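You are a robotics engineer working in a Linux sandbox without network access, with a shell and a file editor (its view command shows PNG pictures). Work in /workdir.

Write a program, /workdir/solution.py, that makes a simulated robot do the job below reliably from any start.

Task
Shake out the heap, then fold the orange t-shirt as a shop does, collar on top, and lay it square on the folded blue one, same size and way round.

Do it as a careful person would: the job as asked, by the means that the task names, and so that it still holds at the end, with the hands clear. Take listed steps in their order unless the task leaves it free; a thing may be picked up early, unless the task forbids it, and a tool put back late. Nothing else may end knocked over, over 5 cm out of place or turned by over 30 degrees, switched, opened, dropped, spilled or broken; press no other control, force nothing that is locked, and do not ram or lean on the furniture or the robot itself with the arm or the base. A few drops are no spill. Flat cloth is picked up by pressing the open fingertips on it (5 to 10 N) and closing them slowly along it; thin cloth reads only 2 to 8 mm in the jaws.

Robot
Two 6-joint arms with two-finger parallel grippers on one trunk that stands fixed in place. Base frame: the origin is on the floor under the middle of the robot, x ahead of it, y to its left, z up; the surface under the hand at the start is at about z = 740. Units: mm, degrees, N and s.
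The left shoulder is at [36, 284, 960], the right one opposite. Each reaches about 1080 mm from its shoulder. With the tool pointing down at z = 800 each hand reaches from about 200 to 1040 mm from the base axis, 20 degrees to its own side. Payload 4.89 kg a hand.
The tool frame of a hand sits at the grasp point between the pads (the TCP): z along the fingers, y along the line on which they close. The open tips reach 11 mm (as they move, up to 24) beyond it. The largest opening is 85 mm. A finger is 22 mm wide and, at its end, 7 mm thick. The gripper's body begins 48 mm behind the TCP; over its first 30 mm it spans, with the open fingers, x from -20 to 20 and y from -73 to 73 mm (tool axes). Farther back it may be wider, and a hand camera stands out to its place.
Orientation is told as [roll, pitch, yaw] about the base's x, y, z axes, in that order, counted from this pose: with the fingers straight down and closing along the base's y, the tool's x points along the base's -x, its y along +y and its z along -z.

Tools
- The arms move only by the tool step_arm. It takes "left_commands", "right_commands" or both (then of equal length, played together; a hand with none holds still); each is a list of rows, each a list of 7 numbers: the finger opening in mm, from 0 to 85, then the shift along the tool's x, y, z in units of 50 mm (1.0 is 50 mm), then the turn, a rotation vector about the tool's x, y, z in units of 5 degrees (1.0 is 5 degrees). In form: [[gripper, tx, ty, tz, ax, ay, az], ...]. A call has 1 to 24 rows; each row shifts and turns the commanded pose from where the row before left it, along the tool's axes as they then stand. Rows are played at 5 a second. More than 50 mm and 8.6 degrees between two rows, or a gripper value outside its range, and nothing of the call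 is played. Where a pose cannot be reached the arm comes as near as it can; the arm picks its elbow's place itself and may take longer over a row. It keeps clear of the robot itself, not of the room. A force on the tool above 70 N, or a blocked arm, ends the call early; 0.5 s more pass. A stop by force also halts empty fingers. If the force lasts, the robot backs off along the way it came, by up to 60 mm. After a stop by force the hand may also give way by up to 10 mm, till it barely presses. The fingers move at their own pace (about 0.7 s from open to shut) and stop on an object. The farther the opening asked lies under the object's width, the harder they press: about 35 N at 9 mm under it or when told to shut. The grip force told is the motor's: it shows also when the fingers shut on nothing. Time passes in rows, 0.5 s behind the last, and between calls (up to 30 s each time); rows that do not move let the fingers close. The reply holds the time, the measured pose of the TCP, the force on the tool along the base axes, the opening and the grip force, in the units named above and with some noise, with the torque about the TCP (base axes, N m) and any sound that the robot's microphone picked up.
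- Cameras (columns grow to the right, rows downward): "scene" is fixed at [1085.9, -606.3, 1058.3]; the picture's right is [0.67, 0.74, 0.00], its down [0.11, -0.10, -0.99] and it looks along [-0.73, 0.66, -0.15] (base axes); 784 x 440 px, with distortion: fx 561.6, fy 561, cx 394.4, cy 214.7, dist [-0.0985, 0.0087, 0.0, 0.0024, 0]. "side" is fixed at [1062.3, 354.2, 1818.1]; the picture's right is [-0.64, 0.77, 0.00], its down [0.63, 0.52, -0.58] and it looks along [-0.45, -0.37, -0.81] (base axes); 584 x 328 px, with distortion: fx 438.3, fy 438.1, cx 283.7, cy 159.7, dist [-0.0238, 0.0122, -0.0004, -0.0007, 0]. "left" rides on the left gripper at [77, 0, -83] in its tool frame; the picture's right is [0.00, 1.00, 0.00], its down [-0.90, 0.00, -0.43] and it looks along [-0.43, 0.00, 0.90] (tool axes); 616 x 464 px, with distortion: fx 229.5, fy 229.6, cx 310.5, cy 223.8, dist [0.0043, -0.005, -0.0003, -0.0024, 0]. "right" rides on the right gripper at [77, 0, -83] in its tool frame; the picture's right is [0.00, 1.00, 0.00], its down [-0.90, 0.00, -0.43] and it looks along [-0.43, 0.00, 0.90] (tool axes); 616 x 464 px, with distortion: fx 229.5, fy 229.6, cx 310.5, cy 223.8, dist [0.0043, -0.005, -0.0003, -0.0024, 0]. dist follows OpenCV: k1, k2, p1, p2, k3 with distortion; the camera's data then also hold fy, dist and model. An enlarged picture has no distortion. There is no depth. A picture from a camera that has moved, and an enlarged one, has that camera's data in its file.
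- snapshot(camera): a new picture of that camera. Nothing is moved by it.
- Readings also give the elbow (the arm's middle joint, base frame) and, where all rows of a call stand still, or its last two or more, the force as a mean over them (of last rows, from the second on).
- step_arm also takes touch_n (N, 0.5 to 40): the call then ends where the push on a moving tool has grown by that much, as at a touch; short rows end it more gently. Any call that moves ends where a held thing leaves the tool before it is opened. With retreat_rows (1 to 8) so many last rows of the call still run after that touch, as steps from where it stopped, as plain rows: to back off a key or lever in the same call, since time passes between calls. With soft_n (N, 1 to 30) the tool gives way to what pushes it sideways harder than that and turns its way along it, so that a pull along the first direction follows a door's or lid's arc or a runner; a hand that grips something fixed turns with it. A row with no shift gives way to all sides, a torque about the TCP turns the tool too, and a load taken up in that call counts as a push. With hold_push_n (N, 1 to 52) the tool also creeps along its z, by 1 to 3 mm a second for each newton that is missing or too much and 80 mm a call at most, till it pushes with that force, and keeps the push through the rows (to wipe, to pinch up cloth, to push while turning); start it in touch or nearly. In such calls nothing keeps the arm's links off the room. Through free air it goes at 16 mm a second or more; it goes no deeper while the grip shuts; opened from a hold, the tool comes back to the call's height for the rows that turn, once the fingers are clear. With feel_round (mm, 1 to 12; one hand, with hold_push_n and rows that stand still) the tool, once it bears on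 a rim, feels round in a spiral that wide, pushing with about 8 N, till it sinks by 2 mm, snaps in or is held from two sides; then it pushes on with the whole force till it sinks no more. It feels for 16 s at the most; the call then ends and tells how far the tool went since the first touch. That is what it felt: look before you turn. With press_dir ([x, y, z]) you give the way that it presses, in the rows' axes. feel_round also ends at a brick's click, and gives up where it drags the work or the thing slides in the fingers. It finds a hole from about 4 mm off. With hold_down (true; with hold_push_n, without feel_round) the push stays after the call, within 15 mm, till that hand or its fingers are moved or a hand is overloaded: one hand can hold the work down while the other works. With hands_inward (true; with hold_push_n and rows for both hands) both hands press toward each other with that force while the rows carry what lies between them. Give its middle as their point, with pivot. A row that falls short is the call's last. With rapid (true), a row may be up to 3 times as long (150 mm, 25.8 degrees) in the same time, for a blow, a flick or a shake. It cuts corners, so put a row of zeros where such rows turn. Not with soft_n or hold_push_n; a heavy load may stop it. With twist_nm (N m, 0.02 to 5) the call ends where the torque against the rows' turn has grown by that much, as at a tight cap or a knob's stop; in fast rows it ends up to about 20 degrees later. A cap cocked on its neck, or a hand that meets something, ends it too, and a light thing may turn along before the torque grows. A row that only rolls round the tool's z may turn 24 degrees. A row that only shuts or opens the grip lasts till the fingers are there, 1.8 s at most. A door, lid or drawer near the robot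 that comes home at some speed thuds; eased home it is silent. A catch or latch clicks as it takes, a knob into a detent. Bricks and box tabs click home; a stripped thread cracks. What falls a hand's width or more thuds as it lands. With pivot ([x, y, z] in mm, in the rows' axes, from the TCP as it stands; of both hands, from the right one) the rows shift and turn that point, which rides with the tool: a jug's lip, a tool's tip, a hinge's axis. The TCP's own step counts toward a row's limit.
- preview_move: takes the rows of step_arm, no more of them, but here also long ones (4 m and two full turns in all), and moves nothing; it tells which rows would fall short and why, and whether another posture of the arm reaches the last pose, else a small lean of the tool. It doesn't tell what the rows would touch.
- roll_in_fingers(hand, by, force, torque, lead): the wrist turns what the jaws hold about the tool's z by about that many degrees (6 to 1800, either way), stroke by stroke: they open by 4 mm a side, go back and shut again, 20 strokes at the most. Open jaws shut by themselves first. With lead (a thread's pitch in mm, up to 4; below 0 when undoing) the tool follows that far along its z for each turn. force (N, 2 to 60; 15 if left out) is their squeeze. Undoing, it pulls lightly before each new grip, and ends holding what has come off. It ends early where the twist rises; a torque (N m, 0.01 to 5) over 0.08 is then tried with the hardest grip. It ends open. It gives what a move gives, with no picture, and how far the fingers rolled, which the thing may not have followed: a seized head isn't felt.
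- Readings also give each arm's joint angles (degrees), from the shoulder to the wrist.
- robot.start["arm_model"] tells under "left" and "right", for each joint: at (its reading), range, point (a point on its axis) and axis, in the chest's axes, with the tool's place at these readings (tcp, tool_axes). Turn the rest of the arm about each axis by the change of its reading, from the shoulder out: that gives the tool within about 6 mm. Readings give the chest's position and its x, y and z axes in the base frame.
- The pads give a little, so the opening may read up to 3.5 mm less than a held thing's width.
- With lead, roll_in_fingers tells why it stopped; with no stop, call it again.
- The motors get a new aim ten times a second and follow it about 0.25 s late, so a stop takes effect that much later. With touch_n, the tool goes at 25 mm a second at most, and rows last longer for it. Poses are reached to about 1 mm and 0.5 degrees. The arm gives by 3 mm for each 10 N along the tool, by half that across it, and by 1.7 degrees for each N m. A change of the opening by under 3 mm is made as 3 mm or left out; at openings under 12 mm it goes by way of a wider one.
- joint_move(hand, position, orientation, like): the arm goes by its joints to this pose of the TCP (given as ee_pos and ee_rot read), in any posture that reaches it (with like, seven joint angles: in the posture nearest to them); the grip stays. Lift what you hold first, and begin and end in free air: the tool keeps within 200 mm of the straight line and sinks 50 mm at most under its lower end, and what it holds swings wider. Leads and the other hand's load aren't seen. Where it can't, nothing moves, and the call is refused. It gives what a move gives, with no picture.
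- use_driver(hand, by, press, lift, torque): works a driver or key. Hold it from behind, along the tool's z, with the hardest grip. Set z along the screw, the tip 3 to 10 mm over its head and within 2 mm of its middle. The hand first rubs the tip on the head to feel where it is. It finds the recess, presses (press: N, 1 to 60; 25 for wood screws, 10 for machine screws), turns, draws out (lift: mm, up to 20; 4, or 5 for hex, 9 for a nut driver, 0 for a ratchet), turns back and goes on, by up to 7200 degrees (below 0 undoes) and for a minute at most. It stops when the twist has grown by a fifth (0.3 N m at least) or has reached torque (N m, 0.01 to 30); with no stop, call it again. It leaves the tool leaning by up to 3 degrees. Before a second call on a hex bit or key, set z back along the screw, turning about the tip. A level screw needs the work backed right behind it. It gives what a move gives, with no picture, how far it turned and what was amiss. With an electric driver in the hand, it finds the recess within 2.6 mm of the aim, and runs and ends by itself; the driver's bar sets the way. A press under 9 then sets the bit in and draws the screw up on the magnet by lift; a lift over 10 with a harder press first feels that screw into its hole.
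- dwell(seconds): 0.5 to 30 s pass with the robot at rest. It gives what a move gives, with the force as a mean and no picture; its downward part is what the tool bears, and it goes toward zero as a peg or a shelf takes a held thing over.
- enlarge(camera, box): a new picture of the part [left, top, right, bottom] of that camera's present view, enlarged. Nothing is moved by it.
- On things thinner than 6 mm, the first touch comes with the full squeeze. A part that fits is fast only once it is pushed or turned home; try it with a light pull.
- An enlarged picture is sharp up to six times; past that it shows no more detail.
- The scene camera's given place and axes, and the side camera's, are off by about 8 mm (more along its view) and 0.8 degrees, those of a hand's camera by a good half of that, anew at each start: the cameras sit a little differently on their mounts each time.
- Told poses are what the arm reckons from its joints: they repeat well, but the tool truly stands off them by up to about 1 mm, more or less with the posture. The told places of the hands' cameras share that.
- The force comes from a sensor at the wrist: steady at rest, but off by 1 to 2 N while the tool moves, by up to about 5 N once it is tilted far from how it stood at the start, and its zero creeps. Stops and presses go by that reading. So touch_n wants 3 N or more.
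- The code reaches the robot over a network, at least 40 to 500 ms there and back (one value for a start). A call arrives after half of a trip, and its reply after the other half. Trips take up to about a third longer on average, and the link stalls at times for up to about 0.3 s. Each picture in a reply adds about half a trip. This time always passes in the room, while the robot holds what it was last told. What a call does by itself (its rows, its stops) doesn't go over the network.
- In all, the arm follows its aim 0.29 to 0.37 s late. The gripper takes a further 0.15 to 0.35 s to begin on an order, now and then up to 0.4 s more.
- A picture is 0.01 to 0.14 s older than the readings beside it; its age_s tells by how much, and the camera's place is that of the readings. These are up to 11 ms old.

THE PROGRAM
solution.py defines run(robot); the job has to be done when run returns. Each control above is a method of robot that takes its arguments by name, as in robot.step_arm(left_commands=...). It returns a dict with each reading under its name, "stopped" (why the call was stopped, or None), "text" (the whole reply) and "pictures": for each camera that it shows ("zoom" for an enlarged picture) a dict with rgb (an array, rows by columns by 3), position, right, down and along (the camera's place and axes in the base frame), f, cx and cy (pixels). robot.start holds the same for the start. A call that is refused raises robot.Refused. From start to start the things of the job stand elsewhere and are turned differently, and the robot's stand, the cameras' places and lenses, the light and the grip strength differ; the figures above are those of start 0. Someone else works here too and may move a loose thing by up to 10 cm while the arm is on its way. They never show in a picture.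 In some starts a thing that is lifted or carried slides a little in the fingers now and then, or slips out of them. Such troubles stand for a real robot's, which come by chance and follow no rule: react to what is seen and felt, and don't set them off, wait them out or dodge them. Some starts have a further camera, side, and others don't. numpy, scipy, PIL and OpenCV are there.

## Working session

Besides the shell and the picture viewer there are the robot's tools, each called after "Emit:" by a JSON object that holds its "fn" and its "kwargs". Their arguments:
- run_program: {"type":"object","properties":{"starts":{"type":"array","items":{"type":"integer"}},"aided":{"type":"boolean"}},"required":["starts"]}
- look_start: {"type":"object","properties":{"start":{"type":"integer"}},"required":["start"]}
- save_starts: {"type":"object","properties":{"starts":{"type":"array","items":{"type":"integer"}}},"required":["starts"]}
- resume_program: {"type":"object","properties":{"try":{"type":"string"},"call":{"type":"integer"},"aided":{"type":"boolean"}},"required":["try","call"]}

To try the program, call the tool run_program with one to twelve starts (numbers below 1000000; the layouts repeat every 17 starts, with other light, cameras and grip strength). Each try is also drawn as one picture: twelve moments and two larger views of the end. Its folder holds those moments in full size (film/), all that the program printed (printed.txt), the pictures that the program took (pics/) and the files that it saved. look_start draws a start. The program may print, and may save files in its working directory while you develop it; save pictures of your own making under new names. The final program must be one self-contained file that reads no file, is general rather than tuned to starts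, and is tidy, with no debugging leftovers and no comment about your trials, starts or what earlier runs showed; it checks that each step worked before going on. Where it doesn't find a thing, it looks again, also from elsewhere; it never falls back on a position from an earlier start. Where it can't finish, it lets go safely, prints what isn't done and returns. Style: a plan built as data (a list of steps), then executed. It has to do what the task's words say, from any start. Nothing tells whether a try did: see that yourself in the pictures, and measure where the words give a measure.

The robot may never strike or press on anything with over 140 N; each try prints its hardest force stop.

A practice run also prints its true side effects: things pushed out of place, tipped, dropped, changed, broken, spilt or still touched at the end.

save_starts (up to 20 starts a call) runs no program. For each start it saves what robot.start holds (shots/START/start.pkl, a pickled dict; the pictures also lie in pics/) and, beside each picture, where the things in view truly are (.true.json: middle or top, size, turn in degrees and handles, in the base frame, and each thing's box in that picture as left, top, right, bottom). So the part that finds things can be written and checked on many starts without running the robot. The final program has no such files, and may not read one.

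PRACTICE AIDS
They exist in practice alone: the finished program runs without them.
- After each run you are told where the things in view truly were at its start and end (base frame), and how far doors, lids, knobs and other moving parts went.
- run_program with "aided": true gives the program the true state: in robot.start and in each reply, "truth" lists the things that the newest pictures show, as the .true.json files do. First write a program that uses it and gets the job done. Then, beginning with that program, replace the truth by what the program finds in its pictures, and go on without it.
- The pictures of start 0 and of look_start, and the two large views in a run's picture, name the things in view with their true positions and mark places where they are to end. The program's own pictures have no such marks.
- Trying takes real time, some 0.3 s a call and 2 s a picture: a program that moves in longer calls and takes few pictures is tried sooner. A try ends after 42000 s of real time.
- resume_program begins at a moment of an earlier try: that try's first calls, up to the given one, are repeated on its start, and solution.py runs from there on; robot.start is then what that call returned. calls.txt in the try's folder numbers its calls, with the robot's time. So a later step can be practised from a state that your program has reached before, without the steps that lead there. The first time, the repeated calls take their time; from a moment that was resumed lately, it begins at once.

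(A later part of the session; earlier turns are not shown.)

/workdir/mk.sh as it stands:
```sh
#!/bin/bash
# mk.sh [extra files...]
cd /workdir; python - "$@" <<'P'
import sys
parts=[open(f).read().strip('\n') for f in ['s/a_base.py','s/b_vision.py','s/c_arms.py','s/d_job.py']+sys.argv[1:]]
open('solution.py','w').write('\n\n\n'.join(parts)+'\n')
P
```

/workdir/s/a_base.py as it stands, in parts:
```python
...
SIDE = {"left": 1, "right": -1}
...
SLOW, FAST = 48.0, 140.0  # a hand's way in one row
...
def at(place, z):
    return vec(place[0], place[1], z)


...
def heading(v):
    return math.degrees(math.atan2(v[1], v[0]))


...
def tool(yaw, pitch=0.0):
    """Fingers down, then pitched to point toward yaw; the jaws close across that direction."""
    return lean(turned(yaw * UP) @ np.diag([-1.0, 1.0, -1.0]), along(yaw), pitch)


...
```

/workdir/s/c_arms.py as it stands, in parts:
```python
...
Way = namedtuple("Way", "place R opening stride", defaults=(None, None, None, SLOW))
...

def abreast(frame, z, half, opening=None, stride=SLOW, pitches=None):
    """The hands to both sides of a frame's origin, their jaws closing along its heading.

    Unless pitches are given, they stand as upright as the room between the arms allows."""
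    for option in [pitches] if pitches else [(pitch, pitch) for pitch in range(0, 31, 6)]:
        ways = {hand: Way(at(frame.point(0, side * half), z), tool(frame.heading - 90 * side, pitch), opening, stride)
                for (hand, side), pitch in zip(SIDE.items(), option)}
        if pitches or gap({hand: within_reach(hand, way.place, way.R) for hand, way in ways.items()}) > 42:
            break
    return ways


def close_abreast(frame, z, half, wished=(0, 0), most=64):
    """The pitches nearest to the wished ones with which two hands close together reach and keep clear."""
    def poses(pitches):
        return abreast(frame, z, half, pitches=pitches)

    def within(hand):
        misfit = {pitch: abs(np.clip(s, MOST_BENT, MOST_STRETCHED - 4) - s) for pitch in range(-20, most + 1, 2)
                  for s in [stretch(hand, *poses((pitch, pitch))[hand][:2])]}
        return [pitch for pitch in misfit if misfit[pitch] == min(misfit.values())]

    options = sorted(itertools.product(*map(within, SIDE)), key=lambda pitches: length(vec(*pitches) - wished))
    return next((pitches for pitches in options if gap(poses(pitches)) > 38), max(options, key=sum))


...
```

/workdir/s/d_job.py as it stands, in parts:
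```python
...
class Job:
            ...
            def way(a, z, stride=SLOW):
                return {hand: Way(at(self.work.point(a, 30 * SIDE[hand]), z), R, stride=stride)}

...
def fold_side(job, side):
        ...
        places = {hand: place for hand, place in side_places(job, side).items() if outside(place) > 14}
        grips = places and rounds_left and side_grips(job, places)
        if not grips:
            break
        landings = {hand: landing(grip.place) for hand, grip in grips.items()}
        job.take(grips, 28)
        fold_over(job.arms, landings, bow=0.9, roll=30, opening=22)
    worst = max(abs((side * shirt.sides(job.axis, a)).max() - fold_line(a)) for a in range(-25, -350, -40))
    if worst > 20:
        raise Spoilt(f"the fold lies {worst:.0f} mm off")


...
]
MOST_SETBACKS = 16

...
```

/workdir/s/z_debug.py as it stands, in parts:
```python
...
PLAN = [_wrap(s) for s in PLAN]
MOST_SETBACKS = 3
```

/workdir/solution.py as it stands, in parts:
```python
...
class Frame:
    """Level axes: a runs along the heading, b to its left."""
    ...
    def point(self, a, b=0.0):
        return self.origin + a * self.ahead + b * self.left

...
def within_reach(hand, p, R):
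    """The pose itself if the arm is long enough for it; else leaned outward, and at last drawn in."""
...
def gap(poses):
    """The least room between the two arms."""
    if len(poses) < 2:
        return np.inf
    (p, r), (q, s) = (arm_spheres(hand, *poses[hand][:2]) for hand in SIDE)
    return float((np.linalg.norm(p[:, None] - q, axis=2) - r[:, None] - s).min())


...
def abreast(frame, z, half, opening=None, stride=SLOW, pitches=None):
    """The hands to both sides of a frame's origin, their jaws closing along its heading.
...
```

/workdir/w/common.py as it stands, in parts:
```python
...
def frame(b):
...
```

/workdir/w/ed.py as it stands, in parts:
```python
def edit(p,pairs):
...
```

```bash
cd /workdir && cat w/dry2.py; cat w/looks.py; cat w/ed.py; ls runs
```

```text
# kinematic dry run with recorded pictures: dry2.py START...
import sys,pickle,json,glob,os,time
src=open('/workdir/solution.py').read()
IMS=[]
def one(s):
    G={}; exec(compile(src,'solution.py','exec'),G); globals().update({k:v for k,v in G.items() if not k.startswith('__')})
    f=[f for f in sorted(glob.glob(f'/workdir/runs/0*_start{s}/survey.pkl'))][-1]; d=pickle.load(open(f,'rb'))
    shots=d if isinstance(d,list) else [(h,d['start']['pictures'][h]) for h in SIDE]+[(h,v[h]) for v in d['views'] for h in SIDE]
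    st=pickle.load(open(f'/workdir/shots/{s%17}/start.pkl','rb')); T={}; st['pictures'].update(shots[:2])
    for f in glob.glob(f'/workdir/shots/{s%17}/pics/*.true.json'):
        for t in json.load(open(f))['things']: T[t['name']]=t
    B=T.get('folded blue t-shirt'); O=T['orange t-shirt']
    L=[dict(p,position=np.array(p['position'])-740*UP) for p in pickle.load(open('/workdir/runs/010_start3/looks.pkl','rb'))]
    def moved(p,A,Bf):
        R=turned((Bf.heading-A.heading)*UP); q=dict(p,position=R@(p['position']-at(A.origin,0))+at(Bf.origin,0))
        for k in ('right','down','along'): q[k]=R@np.array(p[k])
        return q
    class R:
        start=st
        class Refused(Exception): pass
        def __init__(s):
            s.r=dict(st); s.t=0; s.n=0; s.q=list(shots[2:]); s.stage=0; s.bad={}
            s.p={h:(np.array(st[h+'_ee_pos']),Rotation.from_euler('xyz',st[h+'_ee_rot'],degrees=True).as_matrix()@tool(0)) for h in SIDE}
        def step_arm(s,rapid=False,touch_n=None,**kw):
            n=len(kw['left_commands']); assert 0<n<=24; stop=None
            for i in range(n):
                for h in s.p:
                    r=np.array(kw[h+'_commands'][i]); p,Q=s.p[h]; k=3 if rapid else 1
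                    assert np.linalg.norm(r[1:4])<=k and np.linalg.norm(r[4:])*5<=8.6*k,r
                    s.p[h]=(p+Q@r[1:4]*50,Q@turned(r[4:]*5)); s.r[h+'_grip_width']=max(r[0],3.)
                tp={h:(p+24*Q[:,2]-740*UP,Q) for h,(p,Q) in s.p.items()}
                g=gap(tp); S=[stretch(h,*tp[h]) for h in tp]
                if g<30 or max(S)>812 or min(S)<168 or not all(reaches(h,*tp[h]) or stretch(h,*tp[h])>800 for h in tp): s.bad.setdefault((s.stage,s.n),[]).append((round(g),round(min(S)),round(max(S))))
                s.t+=.2
                if touch_n==6 and min(tp[h][0][2] for h in tp)<0 or touch_n==3.5 and length(tp['left'][0]-tp['right'][0])>430: stop='touch'; break
            s.t+=.7; s.n+=1
            for h,(p,Q) in s.p.items():
                s.r[h+'_ee_pos']=p.tolist(); s.r[h+'_ee_rot']=Rotation.from_matrix(Q@tool(0)).as_euler('xyz',degrees=True).tolist()
            s.r.update(time_s=round(s.t,1),stopped=stop,text=''); return dict(s.r)
        def snapshot(s,camera):
            s.t+=.3
            if s.q: h,p=s.q.pop(0); assert h==camera; return {'pictures':{camera:p}}
            return {'pictures':{camera:dict(st['pictures'][camera],position=[5000,0,0])}}
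        def enlarge(s,camera,box): s.t+=.3; return {'pictures':{'zoom':st['pictures'][camera]}}
    rob=R(); J=[]
    rel=Arms.release
    def release(self,*a): rel(self,*a); rob.stage+=1
    Arms.release=release
    def measure_pile(job,middle):
        nonlocal B; B=B or dict(centre=middle.round().tolist(),yaw=-134)
        if not J: print('  find blue',middle.round(),B['centre'],'table',round(job.arms.table,1),{h:e.round(1).tolist() for h,e in job.eyes.errors.items()})
        J.append(job); pics(job.eyes,middle,440,2); job.pile=Box(Frame(B['centre'],B['yaw']+90),229,189); job.pile_top=50
    Job.measure_pile=measure_pile
    pics=Eyes.pictures
    oc=np.array(O['own_corners'])[:,:2]
    def pictures(self,middle,height,count=1):
        pics(self,middle,height,count); job=J[0]; i=rob.stage
        if i==0: print('  heap',middle.round(),O['centre'],'work',job.work.origin,job.work.heading,'awk',round(awkwardness(job.work))); return [moved(L[0],Frame((581,33),heading(vec(82,-187))),Frame(oc[3],heading(oc[2]-oc[3])))]
        if i==6: return [moved(L[6],Frame((465,240),-1),job.pile.frame)]
        return [moved(L[i],Frame((590,-140),45),job.work)]
    Eyes.pictures=pictures
    G['MOST_SETBACKS']=1
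    take=Job.take
    def take_(job,grips,*a):
        if rob.stage in (0,2,4,5): print('   ',rob.stage,grips and {h:(round(length(g.place-SHOULDER[h][:2])),round(wrap(g.yaw-job.work.heading)),g.pitch) for h,g in grips.items()},end='')
        take(job,grips,*a)
    Job.take=take_
    wf=G['work_frame']
    def work_frame(view,free,pile):
        F=wf(view,free,pile); ms=J[0].eyes.maps(0); rgb=sum(m.redrawn(m.picture,0)[0]*m.seen[...,None] for m in ms)/np.maximum(sum(m.seen*1 for m in ms),1)[...,None]
        rgb=rgb.astype('u1'); rgb[(free>0)&(free<8)|(abs(beside(pile,view.places))<3)]=(255,0,0)
        for q in FOOTPRINT: cv2.circle(rgb,tuple(((F.point(*q)-view.corner)/5).astype(int).tolist()),2,(0,0,255),-1)
        im=np.ascontiguousarray(rgb.transpose(1,0,2)[::-1,::-1][40:320,20:320]); cv2.putText(im,str(s),(2,14),0,.5,(255,255,0),1); IMS.append(im); return F
    G['work_frame']=work_frame
    t0=time.time(); print(s); G['run'](rob); print('  done',round(rob.t),rob.n,'cpu',round(time.time()-t0),{k:(len(v),min(v)) for k,v in rob.bad.items()})
for s in sys.argv[1:]: one(int(s))
IMS+=[IMS[0]*0]*(-len(IMS)%4); cv2.imwrite('/workdir/w/o.jpg',np.vstack([np.hstack(IMS[i:i+4]) for i in range(0,len(IMS),4)])[:,:,::-1])
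import sys,glob,pickle
exec(open('/workdir/s/a_base.py').read()); exec(open('/workdir/s/b_vision.py').read())
# usage: looks.py run size first last span [starts..]: one row per start; span 0 = fit
run=sys.argv[1]; N=int(sys.argv[2]); a,z=int(sys.argv[3]),int(sys.argv[4]); span=float(sys.argv[5]); only=sys.argv[6:]
rows=[]
for d in sorted(glob.glob(f'/workdir/runs/{run}_*'),key=lambda d:int(d.split('start')[-1])):
    s=d.split('start')[-1]
    if only and s not in only: continue
    ims=[]
    L=[(i,p) for i,p in enumerate(pickle.load(open(d+'/looks.pkl','rb'))) if p.get('colour')!='blue']
    for i,p in L[a:z or None]:
        zz=740+p.get('z',10)
        v=TopView(p,vec(700,-100),800,zz,5.); m=largest(morph(v.orange,cv2.MORPH_OPEN,1))
        if not m.any(): m=v.seen
        q=v.places[m]; c=(q.min(0)+q.max(0))/2; sp=span or max(np.ptp(q,axis=0).max()*1.15,330)
        v=TopView(p,c,sp/2,zz,sp/N/1.5); rgb=v.redrawn(p,zz)[0].astype('u1')
        im=cv2.resize(np.ascontiguousarray(rgb.transpose(1,0,2)[::-1,::-1]),(N,N),interpolation=cv2.INTER_AREA)
        cv2.putText(im,f'{s}:{i}',(2,14),0,.5,(255,255,0),1); ims.append(im)
    if ims: rows.append(ims)
W=max(1,1600//N); rows=[r[i:i+W] for r in rows for i in range(0,len(r),W)]
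n=max(map(len,rows)); rows=[r+[np.zeros((N,N,3),'u1')]*(n-len(r)) for r in rows]
img=np.hstack([np.vstack(r) for r in rows]) if n<len(rows) and len(rows)*N<=1900 and n<4 else np.vstack([np.hstack(r) for r in rows])
cv2.imwrite('/workdir/w/o.jpg',img[:,:,::-1],[1,90])
def edit(p,pairs):
    s=open(p).read()
    for a,b in pairs:
        if isinstance(a,tuple):
            i=s.index(a[0]); j=s.index(a[1],i); s=s[:i]+b+s[j:]
        else:
            assert a in s,a; s=s.replace(a,b)
    open(p,'w').write(s)
002_start4
003_start4
004_start10
004_start11
004_start13
004_start14
004_start15
004_start2
004_start3
004_start4
005_start10
005_start11
005_start14
005_start2
005_start3
005_start4
006_start10
006_start11
006_start14
006_start2
006_start3
006_start4
007_start0
007_start11
007_start15
007_start16
007_start4
007_start5
007_start7
007_start8
008_start0
008_start10
008_start14
008_start2
008_start3
008_start7
009_start10
010_start0
010_start10
010_start16
010_start2
010_start3
010_start7
011_start21
011_start22
011_start25
011_start28
011_start30
011_start32
```

```bash
cd /workdir && cat > w/t7.py <<'E'
exec(open('/workdir/solution.py').read())
for F in [Frame((630,-280),55)]:
  for dh in (0,-10,-20,-30):
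    for a,z in [(110,330),(-70,120),(-170,12),(-220,430),(-175,335)]:
        f=Frame(F.point(a),F.heading+dh)
        half=224 if z!=430 and z!=335 else 139
        print(dh,a,z,[round(gap({h:within_reach(h,w.place,w.R) for h,w in abreast(f,z,half,pitches=(p,p)).items()})) for p in range(0,37,6)])
E
python w/t7.py; python w/dry2.py 32 30 4 8 2>&1 | cut -c1-600
```

```text
0 110 330 [146, 157, 166, 178, 190, 200, 208]
0 -70 120 [90, 80, 75, 78, 89, 94, 96]
0 -170 12 [44, 32, 22, 21, 14, 15, 22]
0 -220 430 [51, 24, 0, -29, -51, -43, -50]
0 -175 335 [74, 47, 21, -7, -16, -12, -10]
-10 110 330 [211, 210, 220, 233, 244, 254, 265]
-10 -70 120 [138, 134, 134, 141, 154, 159, 165]
-10 -170 12 [81, 74, 72, 74, 75, 80, 90]
-10 -220 430 [74, 53, 35, 14, 0, 5, 0]
-10 -175 335 [94, 80, 63, 44, 39, 43, 45]
-20 110 330 [268, 277, 283, 287, 294, 308, 318]
-20 -70 120 [184, 187, 193, 203, 216, 222, 228]
-20 -170 12 [121, 121, 125, 129, 135, 144, 154]
-20 -220 430 [98, 85, 72, 62, 52, 55, 50]
-20 -175 335 [98, 114, 106, 96, 94, 97, 100]
-30 110 330 [299, 330, 349, 360, 366, 370, 374]
-30 -70 120 [228, 238, 249, 262, 274, 282, 284]
-30 -170 12 [161, 169, 176, 184, 194, 206, 211]
-30 -220 430 [124, 116, 111, 108, 104, 103, 100]
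-30 -175 335 [108, 149, 147, 148, 148, 150, 150]
32
  find blue [475. -67.] [469.0, -59.0, 779.0] table 737.7 {'left': [2.8, -0.7, -1.7, -0.1, 0.9, -0.1], 'right': [4.0, -1.1, -1.7, -0.3, -0.0, -0.5]}
  heap [ 691. -356.] [688.0, -353.0, 772.0] work [ 630. -280.] 55 awk 221
    0 {'left': (895, -102, 0.0), 'right': (697, 78, 0.0)}    2 {'left': (1014, -121, 28), 'right': (696, -1, 0)}fold in the near side: the fold lies 21 mm off
    4 {'left': (783, -162, 0.0), 'right': (499, 18, 0.0)}shake out the heap: the hem does not show yet
Not done: shake out the heap, spread the shirt, lay it face down, fold in the far side, fold in the near side, fold up the hem, lay it on the pile, square it up
  done 107 50 cpu 3 {(0, 16): (3, (11, 586, 662)), (1, 17): (1, (7, 578, 726)), (4, 45): (3, (11, 585, 663)), (5, 46): (1, (7, 577, 727))}
30
  find blue [530.  97.] [536.0, 96.0, 779.0] table 737.7 {'left': [1.6, 2.6, 0.6, -0.3, 0.2, -0.2], 'right': [1.6, -0.9, 6.0, 0.2, -0.1, -0.4]}
  heap [ 682. -182.] [679.0, -181.0, 772.0] work [ 680. -140.] 50 awk 133
    0 {'left': (770, -124, 0.0), 'right': (654, 56, 0.0)}    2 {'left': (992, 134, -24), 'right': (727, -1, 0)}fold in the near side: the fold lies 21 mm off
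    4 {'left': (930, 161, -8.0), 'right': (541, -4, 0.0)}shake out the heap: the hem does not show yet
Not done: shake out the heap, spread the shirt, lay it face down, fold in the far side, fold in the near side, fold up the hem, lay it on the pile, square it up
  done 107 50 cpu 3 {}
4
  find blue [574. 247.] [581.0, 248.0, 779.0] table 737.7 {'left': [8.2, -2.9, -0.8, -0.3, -0.4, 0.2], 'right': [1.6, 0.5, -7.0, 0.1, -0.0, -0.5]}
  heap [782. -70.] [776.0, -64.0, 772.0] work [670. -50.] 35 awk 111
    0 {'left': (764, -87, 0.0), 'right': (821, 93, 0.0)}    2 {'left': (973, 149, -16), 'right': (668, -1, 0)}fold in the near side: the fold lies 21 mm off
    4 {'left': (784, -162, 0.0), 'right': (526, 18, 0.0)}shake out the heap: the hem does not show yet
Not done: shake out the heap, spread the shirt, lay it face down, fold in the far side, fold in the near side, fold up the hem, lay it on the pile, square it up
  done 106 50 cpu 3 {}
8
  find blue [851. 258.] [851.0, 258.0] table 737.7 {'left': [1.2, 4.4, -1.3, 0.3, 0.0, -0.5], 'right': [6.6, -3.0, -1.1, 0.1, 0.1, 0.4]}
  heap [ 769. -102.] [767.0, -97.0, 772.0] work [ 600. -110.] 55 awk 12
    0 {'left': (807, -141, 0.0), 'right': (738, 39, 0.0)}    2 {'left': (893, 179, 0), 'right': (671, -1, 0)}fold in the near side: the fold lies 21 mm off
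    4 {'left': (666, -162, 0.0), 'right': (484, 18, 0.0)}shake out the heap: the hem does not show yet
Not done: shake out the heap, spread the shirt, lay it face down, fold in the far side, fold in the near side, fold up the hem, lay it on the pile, square it up
  done 105 50 cpu 3 {}
```

```bash
cd /workdir && python - <<'E'
exec(open('w/ed.py').read())
edit('s/c_arms.py',[(('def abreast(','def close_abreast'),'''def abreast(frame, z, half, opening=None, stride=SLOW, pitches=None):
    """The hands to both sides of a frame's origin, their jaws closing along its heading.

    Unless pitches are given, they stand as upright as the room between the arms allows."""
    def station(pitches):
        return {hand: Way(at(frame.point(0, side * half), z), tool(frame.heading - 90 * side, pitch), opening, stride)
                for (hand, side), pitch in zip(SIDE.items(), pitches)}

    def room_enough(ways):
        return min(gap({hand: within_reach(hand, way.place, way.R) for hand, way in ways.items()}), 42)

    return station(pitches) if pitches else max((station((p, p)) for p in range(0, 31, 6)), key=room_enough)


''')])
edit('s/d_job.py',[('if worst > 20:','if worst > 23:')])
edit('s/z_debug.py',[('MOST_SETBACKS = 3','MOST_SETBACKS = 1')])
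E
./mk.sh; python w/dry2.py 32 30 4 8 22 28 2>&1 | cut -c1-700
```

```text
32
  find blue [475. -67.] [469.0, -59.0, 779.0] table 737.7 {'left': [2.8, -0.7, -1.7, -0.1, 0.9, -0.1], 'right': [4.0, -1.1, -1.7, -0.3, -0.0, -0.5]}
  heap [ 691. -356.] [688.0, -353.0, 772.0] work [ 630. -280.] 55 awk 221
    0 {'left': (895, -102, 0.0), 'right': (697, 78, 0.0)}    2 {'left': (1014, -121, 28), 'right': (696, -1, 0)}    4 {'left': (803, -91, 14), 'right': (794, 89, 14)}    5 {'left': (831, -92, 6), 'right': (635, 88, 16)}The shirt lies on the pile: 247 by 203 mm, its edges within 16 mm.
  done 117 51 cpu 4 {(1, 17): (1, (24, 591, 695)), (4, 39): (4, (56, 435, 771)), (4, 40): (6, (56, 435, 771)), (5, 41): (1, (57, 492, 785))}
30
  find blue [530.  97.] [536.0, 96.0, 779.0] table 737.7 {'left': [1.6, 2.6, 0.6, -0.3, 0.2, -0.2], 'right': [1.6, -0.9, 6.0, 0.2, -0.1, -0.4]}
  heap [ 682. -182.] [679.0, -181.0, 772.0] work [ 680. -140.] 50 awk 133
    0 {'left': (770, -124, 0.0), 'right': (654, 56, 0.0)}    2 {'left': (992, 134, -24), 'right': (727, -1, 0)}    4 {'left': (792, -91, 14), 'right': (901, 89, 4)}    5 {'left': (765, -92, 6), 'right': (719, 88, 16)}The shirt lies on the pile: 248 by 204 mm, its edges within 17 mm.
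  done 117 51 cpu 4 {}
4
  find blue [574. 247.] [581.0, 248.0, 779.0] table 737.7 {'left': [8.2, -2.9, -0.8, -0.3, -0.4, 0.2], 'right': [1.6, 0.5, -7.0, 0.1, -0.0, -0.5]}
  heap [782. -70.] [776.0, -64.0, 772.0] work [670. -50.] 35 awk 111
    0 {'left': (764, -87, 0.0), 'right': (821, 93, 0.0)}    2 {'left': (973, 149, -16), 'right': (668, -1, 0)}    4 {'left': (805, -91, 32), 'right': (933, 104, -20)}    5 {'left': (711, -92, 6), 'right': (733, 88, 16)}The shirt lies on the pile: 247 by 204 mm, its edges within 17 mm.
  done 116 51 cpu 3 {}
8
  find blue [851. 258.] [851.0, 258.0] table 737.7 {'left': [1.2, 4.4, -1.3, 0.3, 0.0, -0.5], 'right': [6.6, -3.0, -1.1, 0.1, 0.1, 0.4]}
  heap [ 769. -102.] [767.0, -97.0, 772.0] work [ 600. -110.] 55 awk 12
    0 {'left': (807, -141, 0.0), 'right': (738, 39, 0.0)}    2 {'left': (893, 179, 0), 'right': (671, -1, 0)}    4 {'left': (687, -91, 14), 'right': (844, 89, 14)}    5 {'left': (685, -92, 6), 'right': (661, 88, 16)}The shirt lies on the pile: 248 by 204 mm, its edges within 17 mm.
  done 118 51 cpu 4 {(5, 46): (1, (28, 799, 805)), (5, 47): (2, (29, 791, 805))}
22
  find blue [901. 298.] [901.0, 298.0] table 737.7 {'left': [-1.9, 2.9, -11.5, -0.1, 0.4, -0.2], 'right': [1.3, -0.2, -1.1, -0.1, 0.2, -0.7]}
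  heap [831. -92.] [826.0, -89.0, 772.0] work [630. -80.] 55 awk 17
    0 {'left': (867, -150, 0.0), 'right': (779, 30, 0.0)}    2 {'left': (904, 179, 0), 'right': (705, -1, 0)}    4 {'left': (701, -91, 14), 'right': (885, 89, 12)}    5 {'left': (687, -92, 6), 'right': (701, 88, 32)}The shirt lies on the pile: 248 by 204 mm, its edges within 17 mm.
  done 120 52 cpu 4 {}
28
  find blue [411.  99.] [415.0, 95.0, 779.0] table 737.7 {'left': [1.2, -0.4, 5.8, -0.1, 0.3, -0.3], 'right': [6.7, -0.9, 2.7, 0.1, 0.6, 0.2]}
  heap [ 605. -209.] [603.0, -207.0, 772.0] work [ 570. -160.] 50 awk 13
    0 {'left': (727, -111, 0.0), 'right': (599, 69, 0.0)}    2 {'left': (911, 179, 0), 'right': (616, -1, 0)}    4 {'left': (705, -91, 14), 'right': (795, 89, 14)}    5 {'left': (700, -92, 6), 'right': (609, 88, 16)}The shirt lies on the pile: 247 by 203 mm, its edges within 17 mm.
  done 116 51 cpu 4 {}
```

```bash
cd /workdir && ./mk.sh s/z_debug.py && python -c "import solution"
```

```text
(no output)
```

Emit:
{"fn": "run_program", "kwargs": {"starts": [15,13,4,5,8,1], "aided": true}}

```text
start 15: the program ran to its end; ended at 86 s after 51 calls; force stops 1, the hardest at 99 N; side effects: none; picture: runs/012_start15/film.png
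truly, at the start (base frame, mm): orange t-shirt middle [688.0, -353.0, 772.0], its own corners (two of the hem, then the upper outer ends) [[611.0, -372.0, 741.0], [681.0, -351.0, 741.0], [755.0, -441.0, 741.0], [620.0, -288.0, 741.0]], the middle of its top edge [775.0, -360.0, 745.0], 21% lying open; folded blue t-shirt middle [469.0, -59.0, 779.0], turned -93.0 degrees; folded white t-shirt middle [479.0, -59.0, 758.0], turned -95.0 degrees; wicker mat middle [474.0, -55.0, 744.0], turned -94.0 degrees
truly, at the end (base frame, mm): orange t-shirt middle [581.0, -357.0, 747.0], its own corners (two of the hem, then the upper outer ends) [[574.0, -137.0, 750.0], [820.0, -300.0, 742.0], [717.0, -562.0, 754.0], [347.0, -282.0, 752.0]], the middle of its top edge [596.0, -344.0, 749.0], 68% lying open
spread the shirt: the arms did not get there (stopped in row 4 (left hand): the force on the tool passed its limit at 99 N (the readings are from after the stop); the commanded pose is now the measured one)
shake out the heap: the arms did not get there (out of reach)
Not done: shake out the heap, spread the shirt, lay it face down, fold in the far side, fold in the near side, fold up the hem, lay it on the pile, square it up

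start 13: the program ran to its end; ended at 80 s after 48 calls; force stops 0; side effects: none; picture: runs/012_start13/film.png
truly, at the start (base frame, mm): orange t-shirt middle [679.0, -181.0, 772.0], its own corners (two of the hem, then the upper outer ends) [[602.0, -164.0, 741.0], [674.0, -176.0, 741.0], [700.0, -289.0, 741.0], [647.0, -92.0, 741.0]], the middle of its top edge [754.0, -225.0, 745.0], 20% lying open; folded blue t-shirt middle [536.0, 96.0, 779.0], turned -88.0 degrees; folded white t-shirt middle [547.0, 101.0, 758.0], turned -90.0 degrees; wicker mat middle [541.0, 100.0, 744.0], turned -89.0 degrees
truly, at the end (base frame, mm): orange t-shirt middle [600.0, -212.0, 746.0], its own corners (two of the hem, then the upper outer ends) [[597.0, 6.0, 789.0], [835.0, -164.0, 742.0], [728.0, -425.0, 750.0], [386.0, -136.0, 764.0]], the middle of its top edge [623.0, -196.0, 746.0], 67% lying open
truly, parts that move: coffee mill crank turns from 0 (shut) to 360 (open) degrees: -0 at the start, -0 to -0 on the way, -0 at the end
shake out the heap: the hem does not show yet
shake out the heap: the hem does not show yet
Not done: shake out the heap, spread the shirt, lay it face down, fold in the far side, fold in the near side, fold up the hem, lay it on the pile, square it up

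start 4: the program ran to its end; ended at 131 s after 79 calls; force stops 0; side effects: none; picture: runs/012_start4/film.png
truly, at the start (base frame, mm): orange t-shirt middle [776.0, -64.0, 772.0], its own corners (two of the hem, then the upper outer ends) [[698.0, -78.0, 741.0], [769.0, -62.0, 741.0], [836.0, -157.0, 741.0], [713.0, 6.0, 741.0]], the middle of its top edge [862.0, -77.0, 745.0], 20% lying open; folded blue t-shirt middle [581.0, 248.0, 779.0], turned -91.0 degrees; folded white t-shirt middle [591.0, 250.0, 758.0], turned -94.0 degrees; wicker mat middle [586.0, 252.0, 744.0], turned -92.0 degrees; coffee mill crank middle [1070.0, 496.0, 1023.0], turned to -0.0 degrees (shut 0.0, open 360.0)
truly, at the end (base frame, mm): orange t-shirt middle [578.0, -129.0, 752.0], its own corners (two of the hem, then the upper outer ends) [[442.0, 47.0, 752.0], [594.0, 74.0, 753.0], [610.0, -210.0, 741.0], [640.0, -86.0, 741.0]], the middle of its top edge [672.0, -311.0, 742.0], 41% lying open
truly, parts that move: coffee mill crank turns from 0 (shut) to 360 (open) degrees: -0 at the start, -0 to -0 on the way, -0 at the end
fold up the hem: the arms did not get there (stopped in row 5 (left hand): the arm was blocked (forearm on something outside); the commanded pose is now the measured one)
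shake out the heap: the hem does not show yet
Not done: shake out the heap, spread the shirt, lay it face down, fold in the far side, fold in the near side, fold up the hem, lay it on the pile, square it up

start 5: the program ran to its end; ended at 222 s after 113 calls; force stops 0; side effects: none; picture: runs/012_start5/film.png
truly, at the start (base frame, mm): orange t-shirt middle [826.0, -89.0, 772.0], its own corners (two of the hem, then the upper outer ends) [[761.0, -44.0, 741.0], [823.0, -82.0, 741.0], [805.0, -197.0, 741.0], [829.0, 6.0, 741.0]], the middle of its top edge [879.0, -158.0, 745.0], 21% lying open
truly, at the end (base frame, mm): orange t-shirt middle [597.0, -184.0, 747.0], its own corners (two of the hem, then the upper outer ends) [[335.0, -81.0, 751.0], [577.0, 14.0, 742.0], [786.0, -234.0, 758.0], [661.0, -60.0, 743.0]], the middle of its top edge [726.0, -314.0, 748.0], 56% lying open
truly, parts that move: odds and ends drawer slides from 0 (shut) to 435 (open) mm: 0 at the start, 0 to 0 on the way, 0 at the end; coffee mill crank turns from 0 (shut) to 360 (open) degrees: -0 at the start, -0 to -0 on the way, -0 at the end; grounds drawer slides from 0 (shut) to 85 (open) mm: 0 at the start, 0 to 0 on the way, 0 at the end
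square it up: the shirt lies untidy on the pile, 236 by 218 mm
shake out the heap: the hem does not show yet
Not done: shake out the heap, spread the shirt, lay it face down, fold in the far side, fold in the near side, fold up the hem, lay it on the pile, square it up

start 8: the program ran to its end; ended at 225 s after 122 calls; force stops 0; side effects: none; picture: runs/012_start8/film.png
truly, at the start (base frame, mm): orange t-shirt middle [767.0, -97.0, 772.0], its own corners (two of the hem, then the upper outer ends) [[695.0, -64.0, 741.0], [763.0, -91.0, 741.0], [765.0, -208.0, 741.0], [755.0, -4.0, 741.0]], the middle of its top edge [831.0, -157.0, 745.0], 21% lying open
truly, at the end (base frame, mm): orange t-shirt middle [635.0, -39.0, 745.0], its own corners (two of the hem, then the upper outer ends) [[381.0, 47.0, 739.0], [488.0, -248.0, 745.0], [781.0, -215.0, 746.0], [558.0, 74.0, 742.0]], the middle of its top edge [801.0, -18.0, 742.0], 79% lying open
truly, parts that move: coffee mill crank turns from 0 (shut) to 360 (open) degrees: -0 at the start, -0 to -0 on the way, -0 at the end; grounds drawer slides from 0 (shut) to 85 (open) mm: 0 at the start, 0 to 0 on the way, 0 at the end
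square it up: the shirt lies off the pile
spread the shirt: the shirt does not lie flat
Not done: shake out the heap, spread the shirt, lay it face down, fold in the far side, fold in the near side, fold up the hem, lay it on the pile, square it up

start 1: the program ran to its end; ended at 135 s after 82 calls; force stops 0; side effects: none; picture: runs/012_start1/film.png
truly, at the start (base frame, mm): orange t-shirt middle [781.0, 4.0, 772.0], its own corners (two of the hem, then the upper outer ends) [[717.0, 51.0, 741.0], [778.0, 11.0, 741.0], [756.0, -103.0, 741.0], [788.0, 99.0, 741.0]], the middle of its top edge [831.0, -67.0, 745.0], 21% lying open; folded blue t-shirt middle [830.0, 360.0, 779.0], turned -134.0 degrees; folded white t-shirt middle [840.0, 356.0, 758.0], turned -137.0 degrees; wicker mat middle [837.0, 360.0, 744.0], turned -135.0 degrees
truly, at the end (base frame, mm): orange t-shirt middle [823.0, 376.0, 802.0], its own corners (two of the hem, then the upper outer ends) [[949.0, 387.0, 793.0], [855.0, 286.0, 795.0], [878.0, 376.0, 807.0], [851.0, 330.0, 795.0]], the middle of its top edge [901.0, 288.0, 791.0], 30% lying open
truly, parts that move: coffee mill crank turns from 0 (shut) to 360 (open) degrees: -0 at the start, -0 to -0 on the way, -0 at the end; grounds drawer slides from 0 (shut) to 85 (open) mm: 0 at the start, 0 to 0 on the way, 0 at the end
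The shirt lies on the pile: 233 by 207 mm, its edges within 14 mm.
```

```bash
cd /workdir; for s in 15 13 4 5 8 1; do echo == $s; grep "^LOOK\|^STEP\|TROUBLE\|extent\|table" runs/012_start$s/log.txt | cut -c1-170; done; python w/looks.py 012 200 0 0 0
```

```text
== 15
STEP look round
LOOK 0 blue z 42.0 area 36039 print 0 whole True box [467.  -57.5] -1.2 218x178 {'centre': [469.0, -59.0, 779.0], 'yaw': -93.0}
  table 740.2151936521902 work [ 630. -280.] 55 pile [466.96948242 -57.4824295 ] -1.1589584350585938 (229.1478729248047, 189.30320739746094) 47.5
STEP shake out the heap
LOOK 1 orange z 3.0 area 29545 print 76 whole True box [ 689.8 -352.4] 142.2 242x163 {'centre': [688.0, -353.0, 772.0], 'corners': [[580.0, -322.0, 744.0], [757.0, -460.0
LOOK 2 orange z 3.0 area 95285 print 75 whole True box [ 597.  -317.9] -33.5 475x288 {'centre': [571.0, -352.0, 748.0], 'corners': [[344.0, -280.0, 745.0], [731.0, -552.0
STEP spread the shirt
  TROUBLE Spoilt the arms did not get there (stopped in row 4 (left hand): the force on the tool passed its limit at 99 N (the readings are from after the stop); the comm
STEP shake out the heap
LOOK 3 orange z 3.0 area 95221 print 81 whole True box [ 597.4 -317.8] -33.7 475x288 {'centre': [571.0, -352.0, 748.0], 'corners': [[344.0, -280.0, 745.0], [731.0, -552.0
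  TROUBLE Spoilt the arms did not get there (out of reach)
== 13
STEP look round
LOOK 0 blue z 40.0 area 36152 print 0 whole True box [534.6  96.1] 4.1 219x179 {'centre': [536.0, 96.0, 779.0], 'yaw': -88.0}
  table 740.4151936521903 work [ 670. -140.] 50 pile [534.57177734  96.10581207] 4.133363723754883 (229.84388732910156, 190.35606384277344) 45.5
STEP shake out the heap
LOOK 1 orange z 3.0 area 29710 print 83 whole True box [ 681.7 -180.9] 115.0 243x163 {'centre': [679.0, -181.0, 772.0], 'corners': [[596.0, -105.0, 744.0], [694.0, -307.0
LOOK 2 orange z 3.0 area 93283 print 61 whole True box [ 632.4 -175.4] 139.8 461x282 {'centre': [596.0, -203.0, 748.0], 'corners': [[381.0, -115.0, 750.0], [724.0, -425.0
  TROUBLE Spoilt the hem does not show yet
STEP shake out the heap
LOOK 3 orange z 3.0 area 93223 print 53 whole True box [ 632.7 -175.4] 139.8 461x282 {'centre': [596.0, -203.0, 748.0], 'corners': [[381.0, -115.0, 750.0], [724.0, -425.0
LOOK 4 orange z 3.0 area 98163 print 60 whole True box [ 632.4 -178.1] 141.5 486x292 {'centre': [600.0, -212.0, 746.0], 'corners': [[371.0, -119.0, 755.0], [741.0, -435.0
  TROUBLE Spoilt the hem does not show yet
== 4
STEP look round
LOOK 0 blue z 44.0 area 35969 print 0 whole True box [579.5 249.4] 0.0 218x179 {'centre': [581.0, 248.0, 779.0], 'yaw': -91.0}
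  table 740.2150474361999 work [670. -50.] 35 pile [579.49957275 249.44250488] 0.0 (228.93411254882812, 190.00001525878906) 49.5
STEP shake out the heap
LOOK 1 orange z 3.0 area 31574 print 61 whole True box [778.3 -64.4] 150.6 237x185 {'centre': [776.0, -64.0, 772.0], 'corners': [[670.0, -25.0, 744.0], [837.0, -176.0, 74
LOOK 2 orange z 3.0 area 83060 print 3 whole True box [738.8 -30.2] -53.0 402x285 {'centre': [743.0, 1.0, 752.0], 'corners': [[524.0, 26.0, 742.0], [712.0, -210.0, 751.0]
STEP spread the shirt
LOOK 3 orange z 3.0 area 139602 print 24 whole True box [691.  -62.9] -54.1 471x416 {'centre': [684.0, -56.0, 744.0], 'corners': [[454.0, 50.0, 750.0], [734.0, -313.0, 74
  extent [-409.    8.] [[-158.0, 160.0], [-159.0, 164.0], [-159.0, 162.0], [-243.0, 228.0], [-161.0, 170.0]]
STEP lay it face down
STEP fold in the far side
LOOK 4 orange z 3.0 area 107339 print 8 whole True box [657.2   7.4] -144.4 436x313 {'centre': [669.0, -32.0, 747.0], 'corners': [[458.0, 52.0, 750.0], [555.0, -227.0, 74
  extent [-406.   30.] [[-88.0, 152.0], [-89.0, 157.0], [-87.0, 158.0], [-86.0, 227.0], [-80.0, 163.0]]
STEP fold in the near side
LOOK 5 orange z 3.0 area 74861 print 0 whole True box [695.2 -41.4] -143.7 440x181 {'centre': [685.0, -49.0, 749.0], 'corners': [[486.0, -93.0, 752.0], [556.0, -225.0, 74
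  extent [-405.   37.] [[-83.0, 93.0], [-85.0, 94.0], [-83.0, 93.0], [-83.0, 95.0], [-76.0, 98.0]]
STEP fold up the hem
  TROUBLE Spoilt the arms did not get there (stopped in row 5 (left hand): the arm was blocked (forearm on something outside); the commanded pose is now the measured one)
STEP shake out the heap
LOOK 6 orange z 3.0 area 74863 print 0 whole True box [695.2 -41.4] -143.8 440x181 {'centre': [685.0, -49.0, 749.0], 'corners': [[486.0, -93.0, 752.0], [556.0, -225.0, 74
LOOK 7 orange z 3.0 area 59766 print 5 whole True box [ 554.6 -145.9] -74.6 450x226 {'centre': [578.0, -129.0, 752.0], 'corners': [[390.0, 40.0, 748.0], [660.0, -345.0, 7
  TROUBLE Spoilt the hem does not show yet
== 5
STEP look round
LOOK 0 blue z 44.0 area 35626 print 0 whole True box [907.5 297.7] -43.5 216x179 {'centre': [911.0, 292.0, 779.0], 'yaw': -134.0}
  table 739.9150839902254 work [630. -80.] 55 pile [907.48895264 297.70007324] -43.45433807373047 (226.8253631591797, 190.34002685546875) 49.5
STEP shake out the heap
LOOK 1 orange z 3.0 area 31514 print 17 whole True box [820.9 -95.6] -41.7 215x207 {'centre': [826.0, -89.0, 772.0], 'corners': [[777.0, 13.0, 744.0], [792.0, -211.0, 748
LOOK 2 orange z 3.0 area 101774 print 5 whole True box [ 611.1 -107.8] 143.9 493x299 {'centre': [589.0, -151.0, 746.0], 'corners': [[583.0, 93.0, 742.0], [338.0, -78.0, 7
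STEP spread the shirt
LOOK 3 orange z 3.0 area 146900 print 8 whole True box [632.6 -75.5] -36.2 488x441 {'centre': [628.0, -88.0, 744.0], 'corners': [[365.0, -35.0, 749.0], [658.0, -304.0, 74
  extent [-436.    6.] [[-158.0, 165.0], [-158.0, 167.0], [-157.0, 166.0], [-236.0, 242.0], [-204.0, 223.0]]
STEP lay it face down
STEP fold in the far side
LOOK 4 orange z 3.0 area 109637 print 2 whole True box [573.1 -28.3] -126.1 441x331 {'centre': [606.0, -69.0, 745.0], 'corners': [[634.0, 178.0, 749.0], [372.0, -41.0, 74
  extent [-433.   10.] [[-87.0, 157.0], [-87.0, 160.0], [-84.0, 161.0], [-81.0, 245.0], [-80.0, 206.0]]
STEP fold in the near side
LOOK 5 orange z 3.0 area 76295 print 0 whole True box [628.9 -68.1] -125.8 441x180 {'centre': [624.0, -79.0, 747.0], 'corners': [[684.0, 154.0, 746.0], [457.0, -184.0, 75
  extent [-432.   13.] [[-79.0, 98.0], [-80.0, 100.0], [-78.0, 102.0], [-74.0, 104.0], [-74.0, 103.0]]
STEP fold up the hem
LOOK 6 orange z 12.0 area 37928 print 0 whole True box [ 573.6 -148.1] -126.2 220x182 {'centre': [580.0, -143.0, 753.0], 'corners': [[566.0, -13.0, 752.0], [445.0, -175.0
STEP lay it on the pile
LOOK 7 blue z 38.0 area 36773 print 0 whole True box [908.5 295.8] -43.2 219x182 {'centre': [911.0, 292.0, 779.0], 'yaw': -134.0}
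STEP square it up
LOOK 8 orange z 55.5 area 44561 print 3151 whole True box [917.2 301.7] -41.3 236x218 {'centre': [912.0, 300.0, 802.0], 'corners': [[892.0, 427.0, 807.0], [778.0, 301.0, 
  TROUBLE Spoilt the shirt lies untidy on the pile, 236 by 218 mm
STEP shake out the heap
LOOK 9 orange z 55.5 area 44621 print 3206 whole True box [919.2 302.1] -42.9 238x217 {'centre': [912.0, 300.0, 802.0], 'corners': [[892.0, 427.0, 807.0], [778.0, 301.0, 
LOOK 10 orange z 3.0 area 59613 print 2566 whole True box [566.5 -78.3] -109.6 422x185 {'centre': [558.0, -83.0, 754.0], 'corners': [[576.0, 91.0, 755.0], [471.0, -271.0,
LOOK 11 orange z 3.0 area 82625 print 47 whole True box [ 593.7 -135.6] 145.8 503x248 {'centre': [597.0, -184.0, 747.0], 'corners': [[587.0, 19.0, 742.0], [329.0, -89.0, 
  TROUBLE Spoilt the hem does not show yet
== 8
STEP look round
LOOK 0 blue z 46.0 area 35252 print 0 whole True box [859.8 258.2] -38.2 215x178 {'centre': [862.0, 255.0, 779.0], 'yaw': -128.0}
  table 739.9150839902254 work [ 600. -110.] 55 pile [859.8026123  258.24728394] -38.18330764770508 (225.7314453125, 188.9462127685547) 51.5
STEP shake out the heap
LOOK 1 orange z 3.0 area 30234 print 67 whole True box [766.4 -98.7] 117.7 231x180 {'centre': [767.0, -97.0, 772.0], 'corners': [[702.0, -5.0, 744.0], [754.0, -224.0, 748
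LOOK 2 orange z 3.0 area 94792 print 69 whole True box [ 568.1 -150.9] 145.6 463x284 {'centre': [538.0, -183.0, 747.0], 'corners': [[505.0, 52.0, 743.0], [311.0, -118.0, 
STEP spread the shirt
LOOK 3 orange z 3.0 area 136955 print 26 whole True box [623.2 -98.2] 40.1 437x428 {'centre': [595.0, -111.0, 745.0], 'corners': [[350.0, -50.0, 748.0], [610.0, -324.0, 7
  extent [-424.    5.] [[-159.0, 160.0], [-158.0, 162.0], [-157.0, 163.0], [-209.0, 235.0], [-182.0, 183.0]]
STEP lay it face down
STEP fold in the far side
LOOK 4 orange z 3.0 area 103676 print 3 whole True box [543.  -56.4] -126.5 437x318 {'centre': [573.0, -93.0, 746.0], 'corners': [[608.0, 158.0, 742.0], [354.0, -57.0, 74
  extent [-423.   14.] [[-86.0, 152.0], [-86.0, 155.0], [-84.0, 158.0], [-83.0, 234.0], [-83.0, 177.0]]
STEP fold in the near side
LOOK 5 orange z 3.0 area 72820 print 0 whole True box [597.  -91.7] -126.8 438x179 {'centre': [591.0, -102.0, 748.0], 'corners': [[654.0, 125.0, 749.0], [418.0, -189.0, 7
  extent [-420.   18.] [[-77.0, 91.0], [-79.0, 95.0], [-77.0, 98.0], [-77.0, 98.0], [-77.0, 101.0]]
STEP fold up the hem
LOOK 6 orange z 12.0 area 36922 print 0 whole True box [ 541.2 -171.1] -127.0 221x180 {'centre': [550.0, -163.0, 755.0], 'corners': [[535.0, -36.0, 746.0], [421.0, -196.0
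STEP lay it on the pile
LOOK 7 blue z 46.0 area 35225 print 0 whole True box [859.3 258.1] -37.9 215x178 {'centre': [862.0, 255.0, 779.0], 'yaw': -128.0}
STEP square it up
LOOK 8 orange z 63.5 area 41638 print 3703 whole True box [861.6 266.9] -31.7 237x200 {'centre': [852.0, 275.0, 804.0], 'corners': [[835.0, 391.0, 807.0], [724.0, 252.0, 
  TROUBLE Spoilt the shirt lies off the pile
STEP shake out the heap
LOOK 9 orange z 63.5 area 41660 print 3707 whole True box [861.5 266.8] -31.8 237x200 {'centre': [852.0, 275.0, 804.0], 'corners': [[835.0, 391.0, 807.0], [724.0, 252.0, 
LOOK 10 orange z 3.0 area 44864 print 1663 whole True box [ 541.3 -113.9] 62.9 397x168 {'centre': [527.0, -126.0, 758.0], 'corners': [[581.0, 57.0, 746.0], [425.0, -232.0
LOOK 11 orange z 3.0 area 111271 print 4254 whole True box [640.6 -53.2] 110.0 428x409 {'centre': [637.0, -38.0, 747.0], 'corners': [[594.0, 159.0, 744.0], [394.0, 26.0, 
STEP spread the shirt
LOOK 12 orange z 3.0 area 117656 print 4248 whole True box [639.3 -53.9] 20.4 420x419 {'centre': [635.0, -39.0, 745.0], 'corners': [[381.0, 47.0, 739.0], [488.0, -248.0, 
  TROUBLE Spoilt the shirt does not lie flat
== 1
STEP look round
LOOK 0 blue z 48.0 area 36282 print 0 whole True box [828.8 367.2] -43.6 218x180 {'centre': [830.0, 360.0, 779.0], 'yaw': -134.0}
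  table 741.2150474361999 work [590. -40.] 45 pile [828.83898926 367.19387817] -43.59839630126953 (229.24368286132812, 191.25326538085938) 53.5
STEP shake out the heap
LOOK 1 orange z 3.0 area 32840 print 122 whole True box [785.8   5.2] 104.0 242x188 {'centre': [781.0, 4.0, 772.0], 'corners': [[736.0, 108.0, 744.0], [743.0, -117.0, 748
LOOK 2 orange z 3.0 area 103362 print 6 whole True box [568.5 -68. ] 133.6 489x303 {'centre': [537.0, -104.0, 747.0], 'corners': [[302.0, 9.0, 754.0], [635.0, -335.0, 746
STEP spread the shirt
LOOK 3 orange z 3.0 area 143156 print 9 whole True box [595.2 -39.6] -47.2 456x436 {'centre': [583.0, -41.0, 745.0], 'corners': [[356.0, 11.0, 752.0], [596.0, -263.0, 749
  extent [-428.   13.] [[-165.0, 161.0], [-163.0, 163.0], [-160.0, 164.0], [-229.0, 227.0], [-184.0, 191.0]]
STEP lay it face down
STEP fold in the far side
LOOK 4 orange z 3.0 area 111021 print 5 whole True box [546.8  13.4] -135.0 444x319 {'centre': [566.0, -21.0, 745.0], 'corners': [[632.0, 218.0, 752.0], [358.0, 11.0, 753
  extent [-426.   18.] [[-91.0, 154.0], [-91.0, 158.0], [-92.0, 161.0], [-91.0, 227.0], [-92.0, 188.0]]
STEP fold in the near side
LOOK 5 orange z 3.0 area 75977 print 0 whole True box [594.6 -33. ] -134.2 444x180 {'centre': [587.0, -38.0, 748.0], 'corners': [[688.0, 180.0, 746.0], [396.0, -111.0, 75
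  extent [-425.   19.] [[-84.0, 88.0], [-87.0, 88.0], [-89.0, 90.0], [-90.0, 88.0], [-91.0, 88.0]]
STEP fold up the hem
LOOK 6 orange z 12.0 area 37857 print 0 whole True box [ 526.9 -102.3] -134.3 222x187 {'centre': [534.0, -96.0, 753.0], 'corners': [[531.0, 30.0, 747.0], [400.0, -121.0, 
STEP lay it on the pile
LOOK 7 blue z 50.0 area 35866 print 0 whole True box [828.3 367.4] -43.5 217x179 {'centre': [830.0, 360.0, 779.0], 'yaw': -134.0}
STEP square it up
LOOK 8 orange z 67.5 area 42330 print 3732 whole True box [827.5 370.9] -41.5 233x207 {'centre': [823.0, 376.0, 802.0], 'corners': [[807.0, 503.0, 805.0], [691.0, 380.0, 
```

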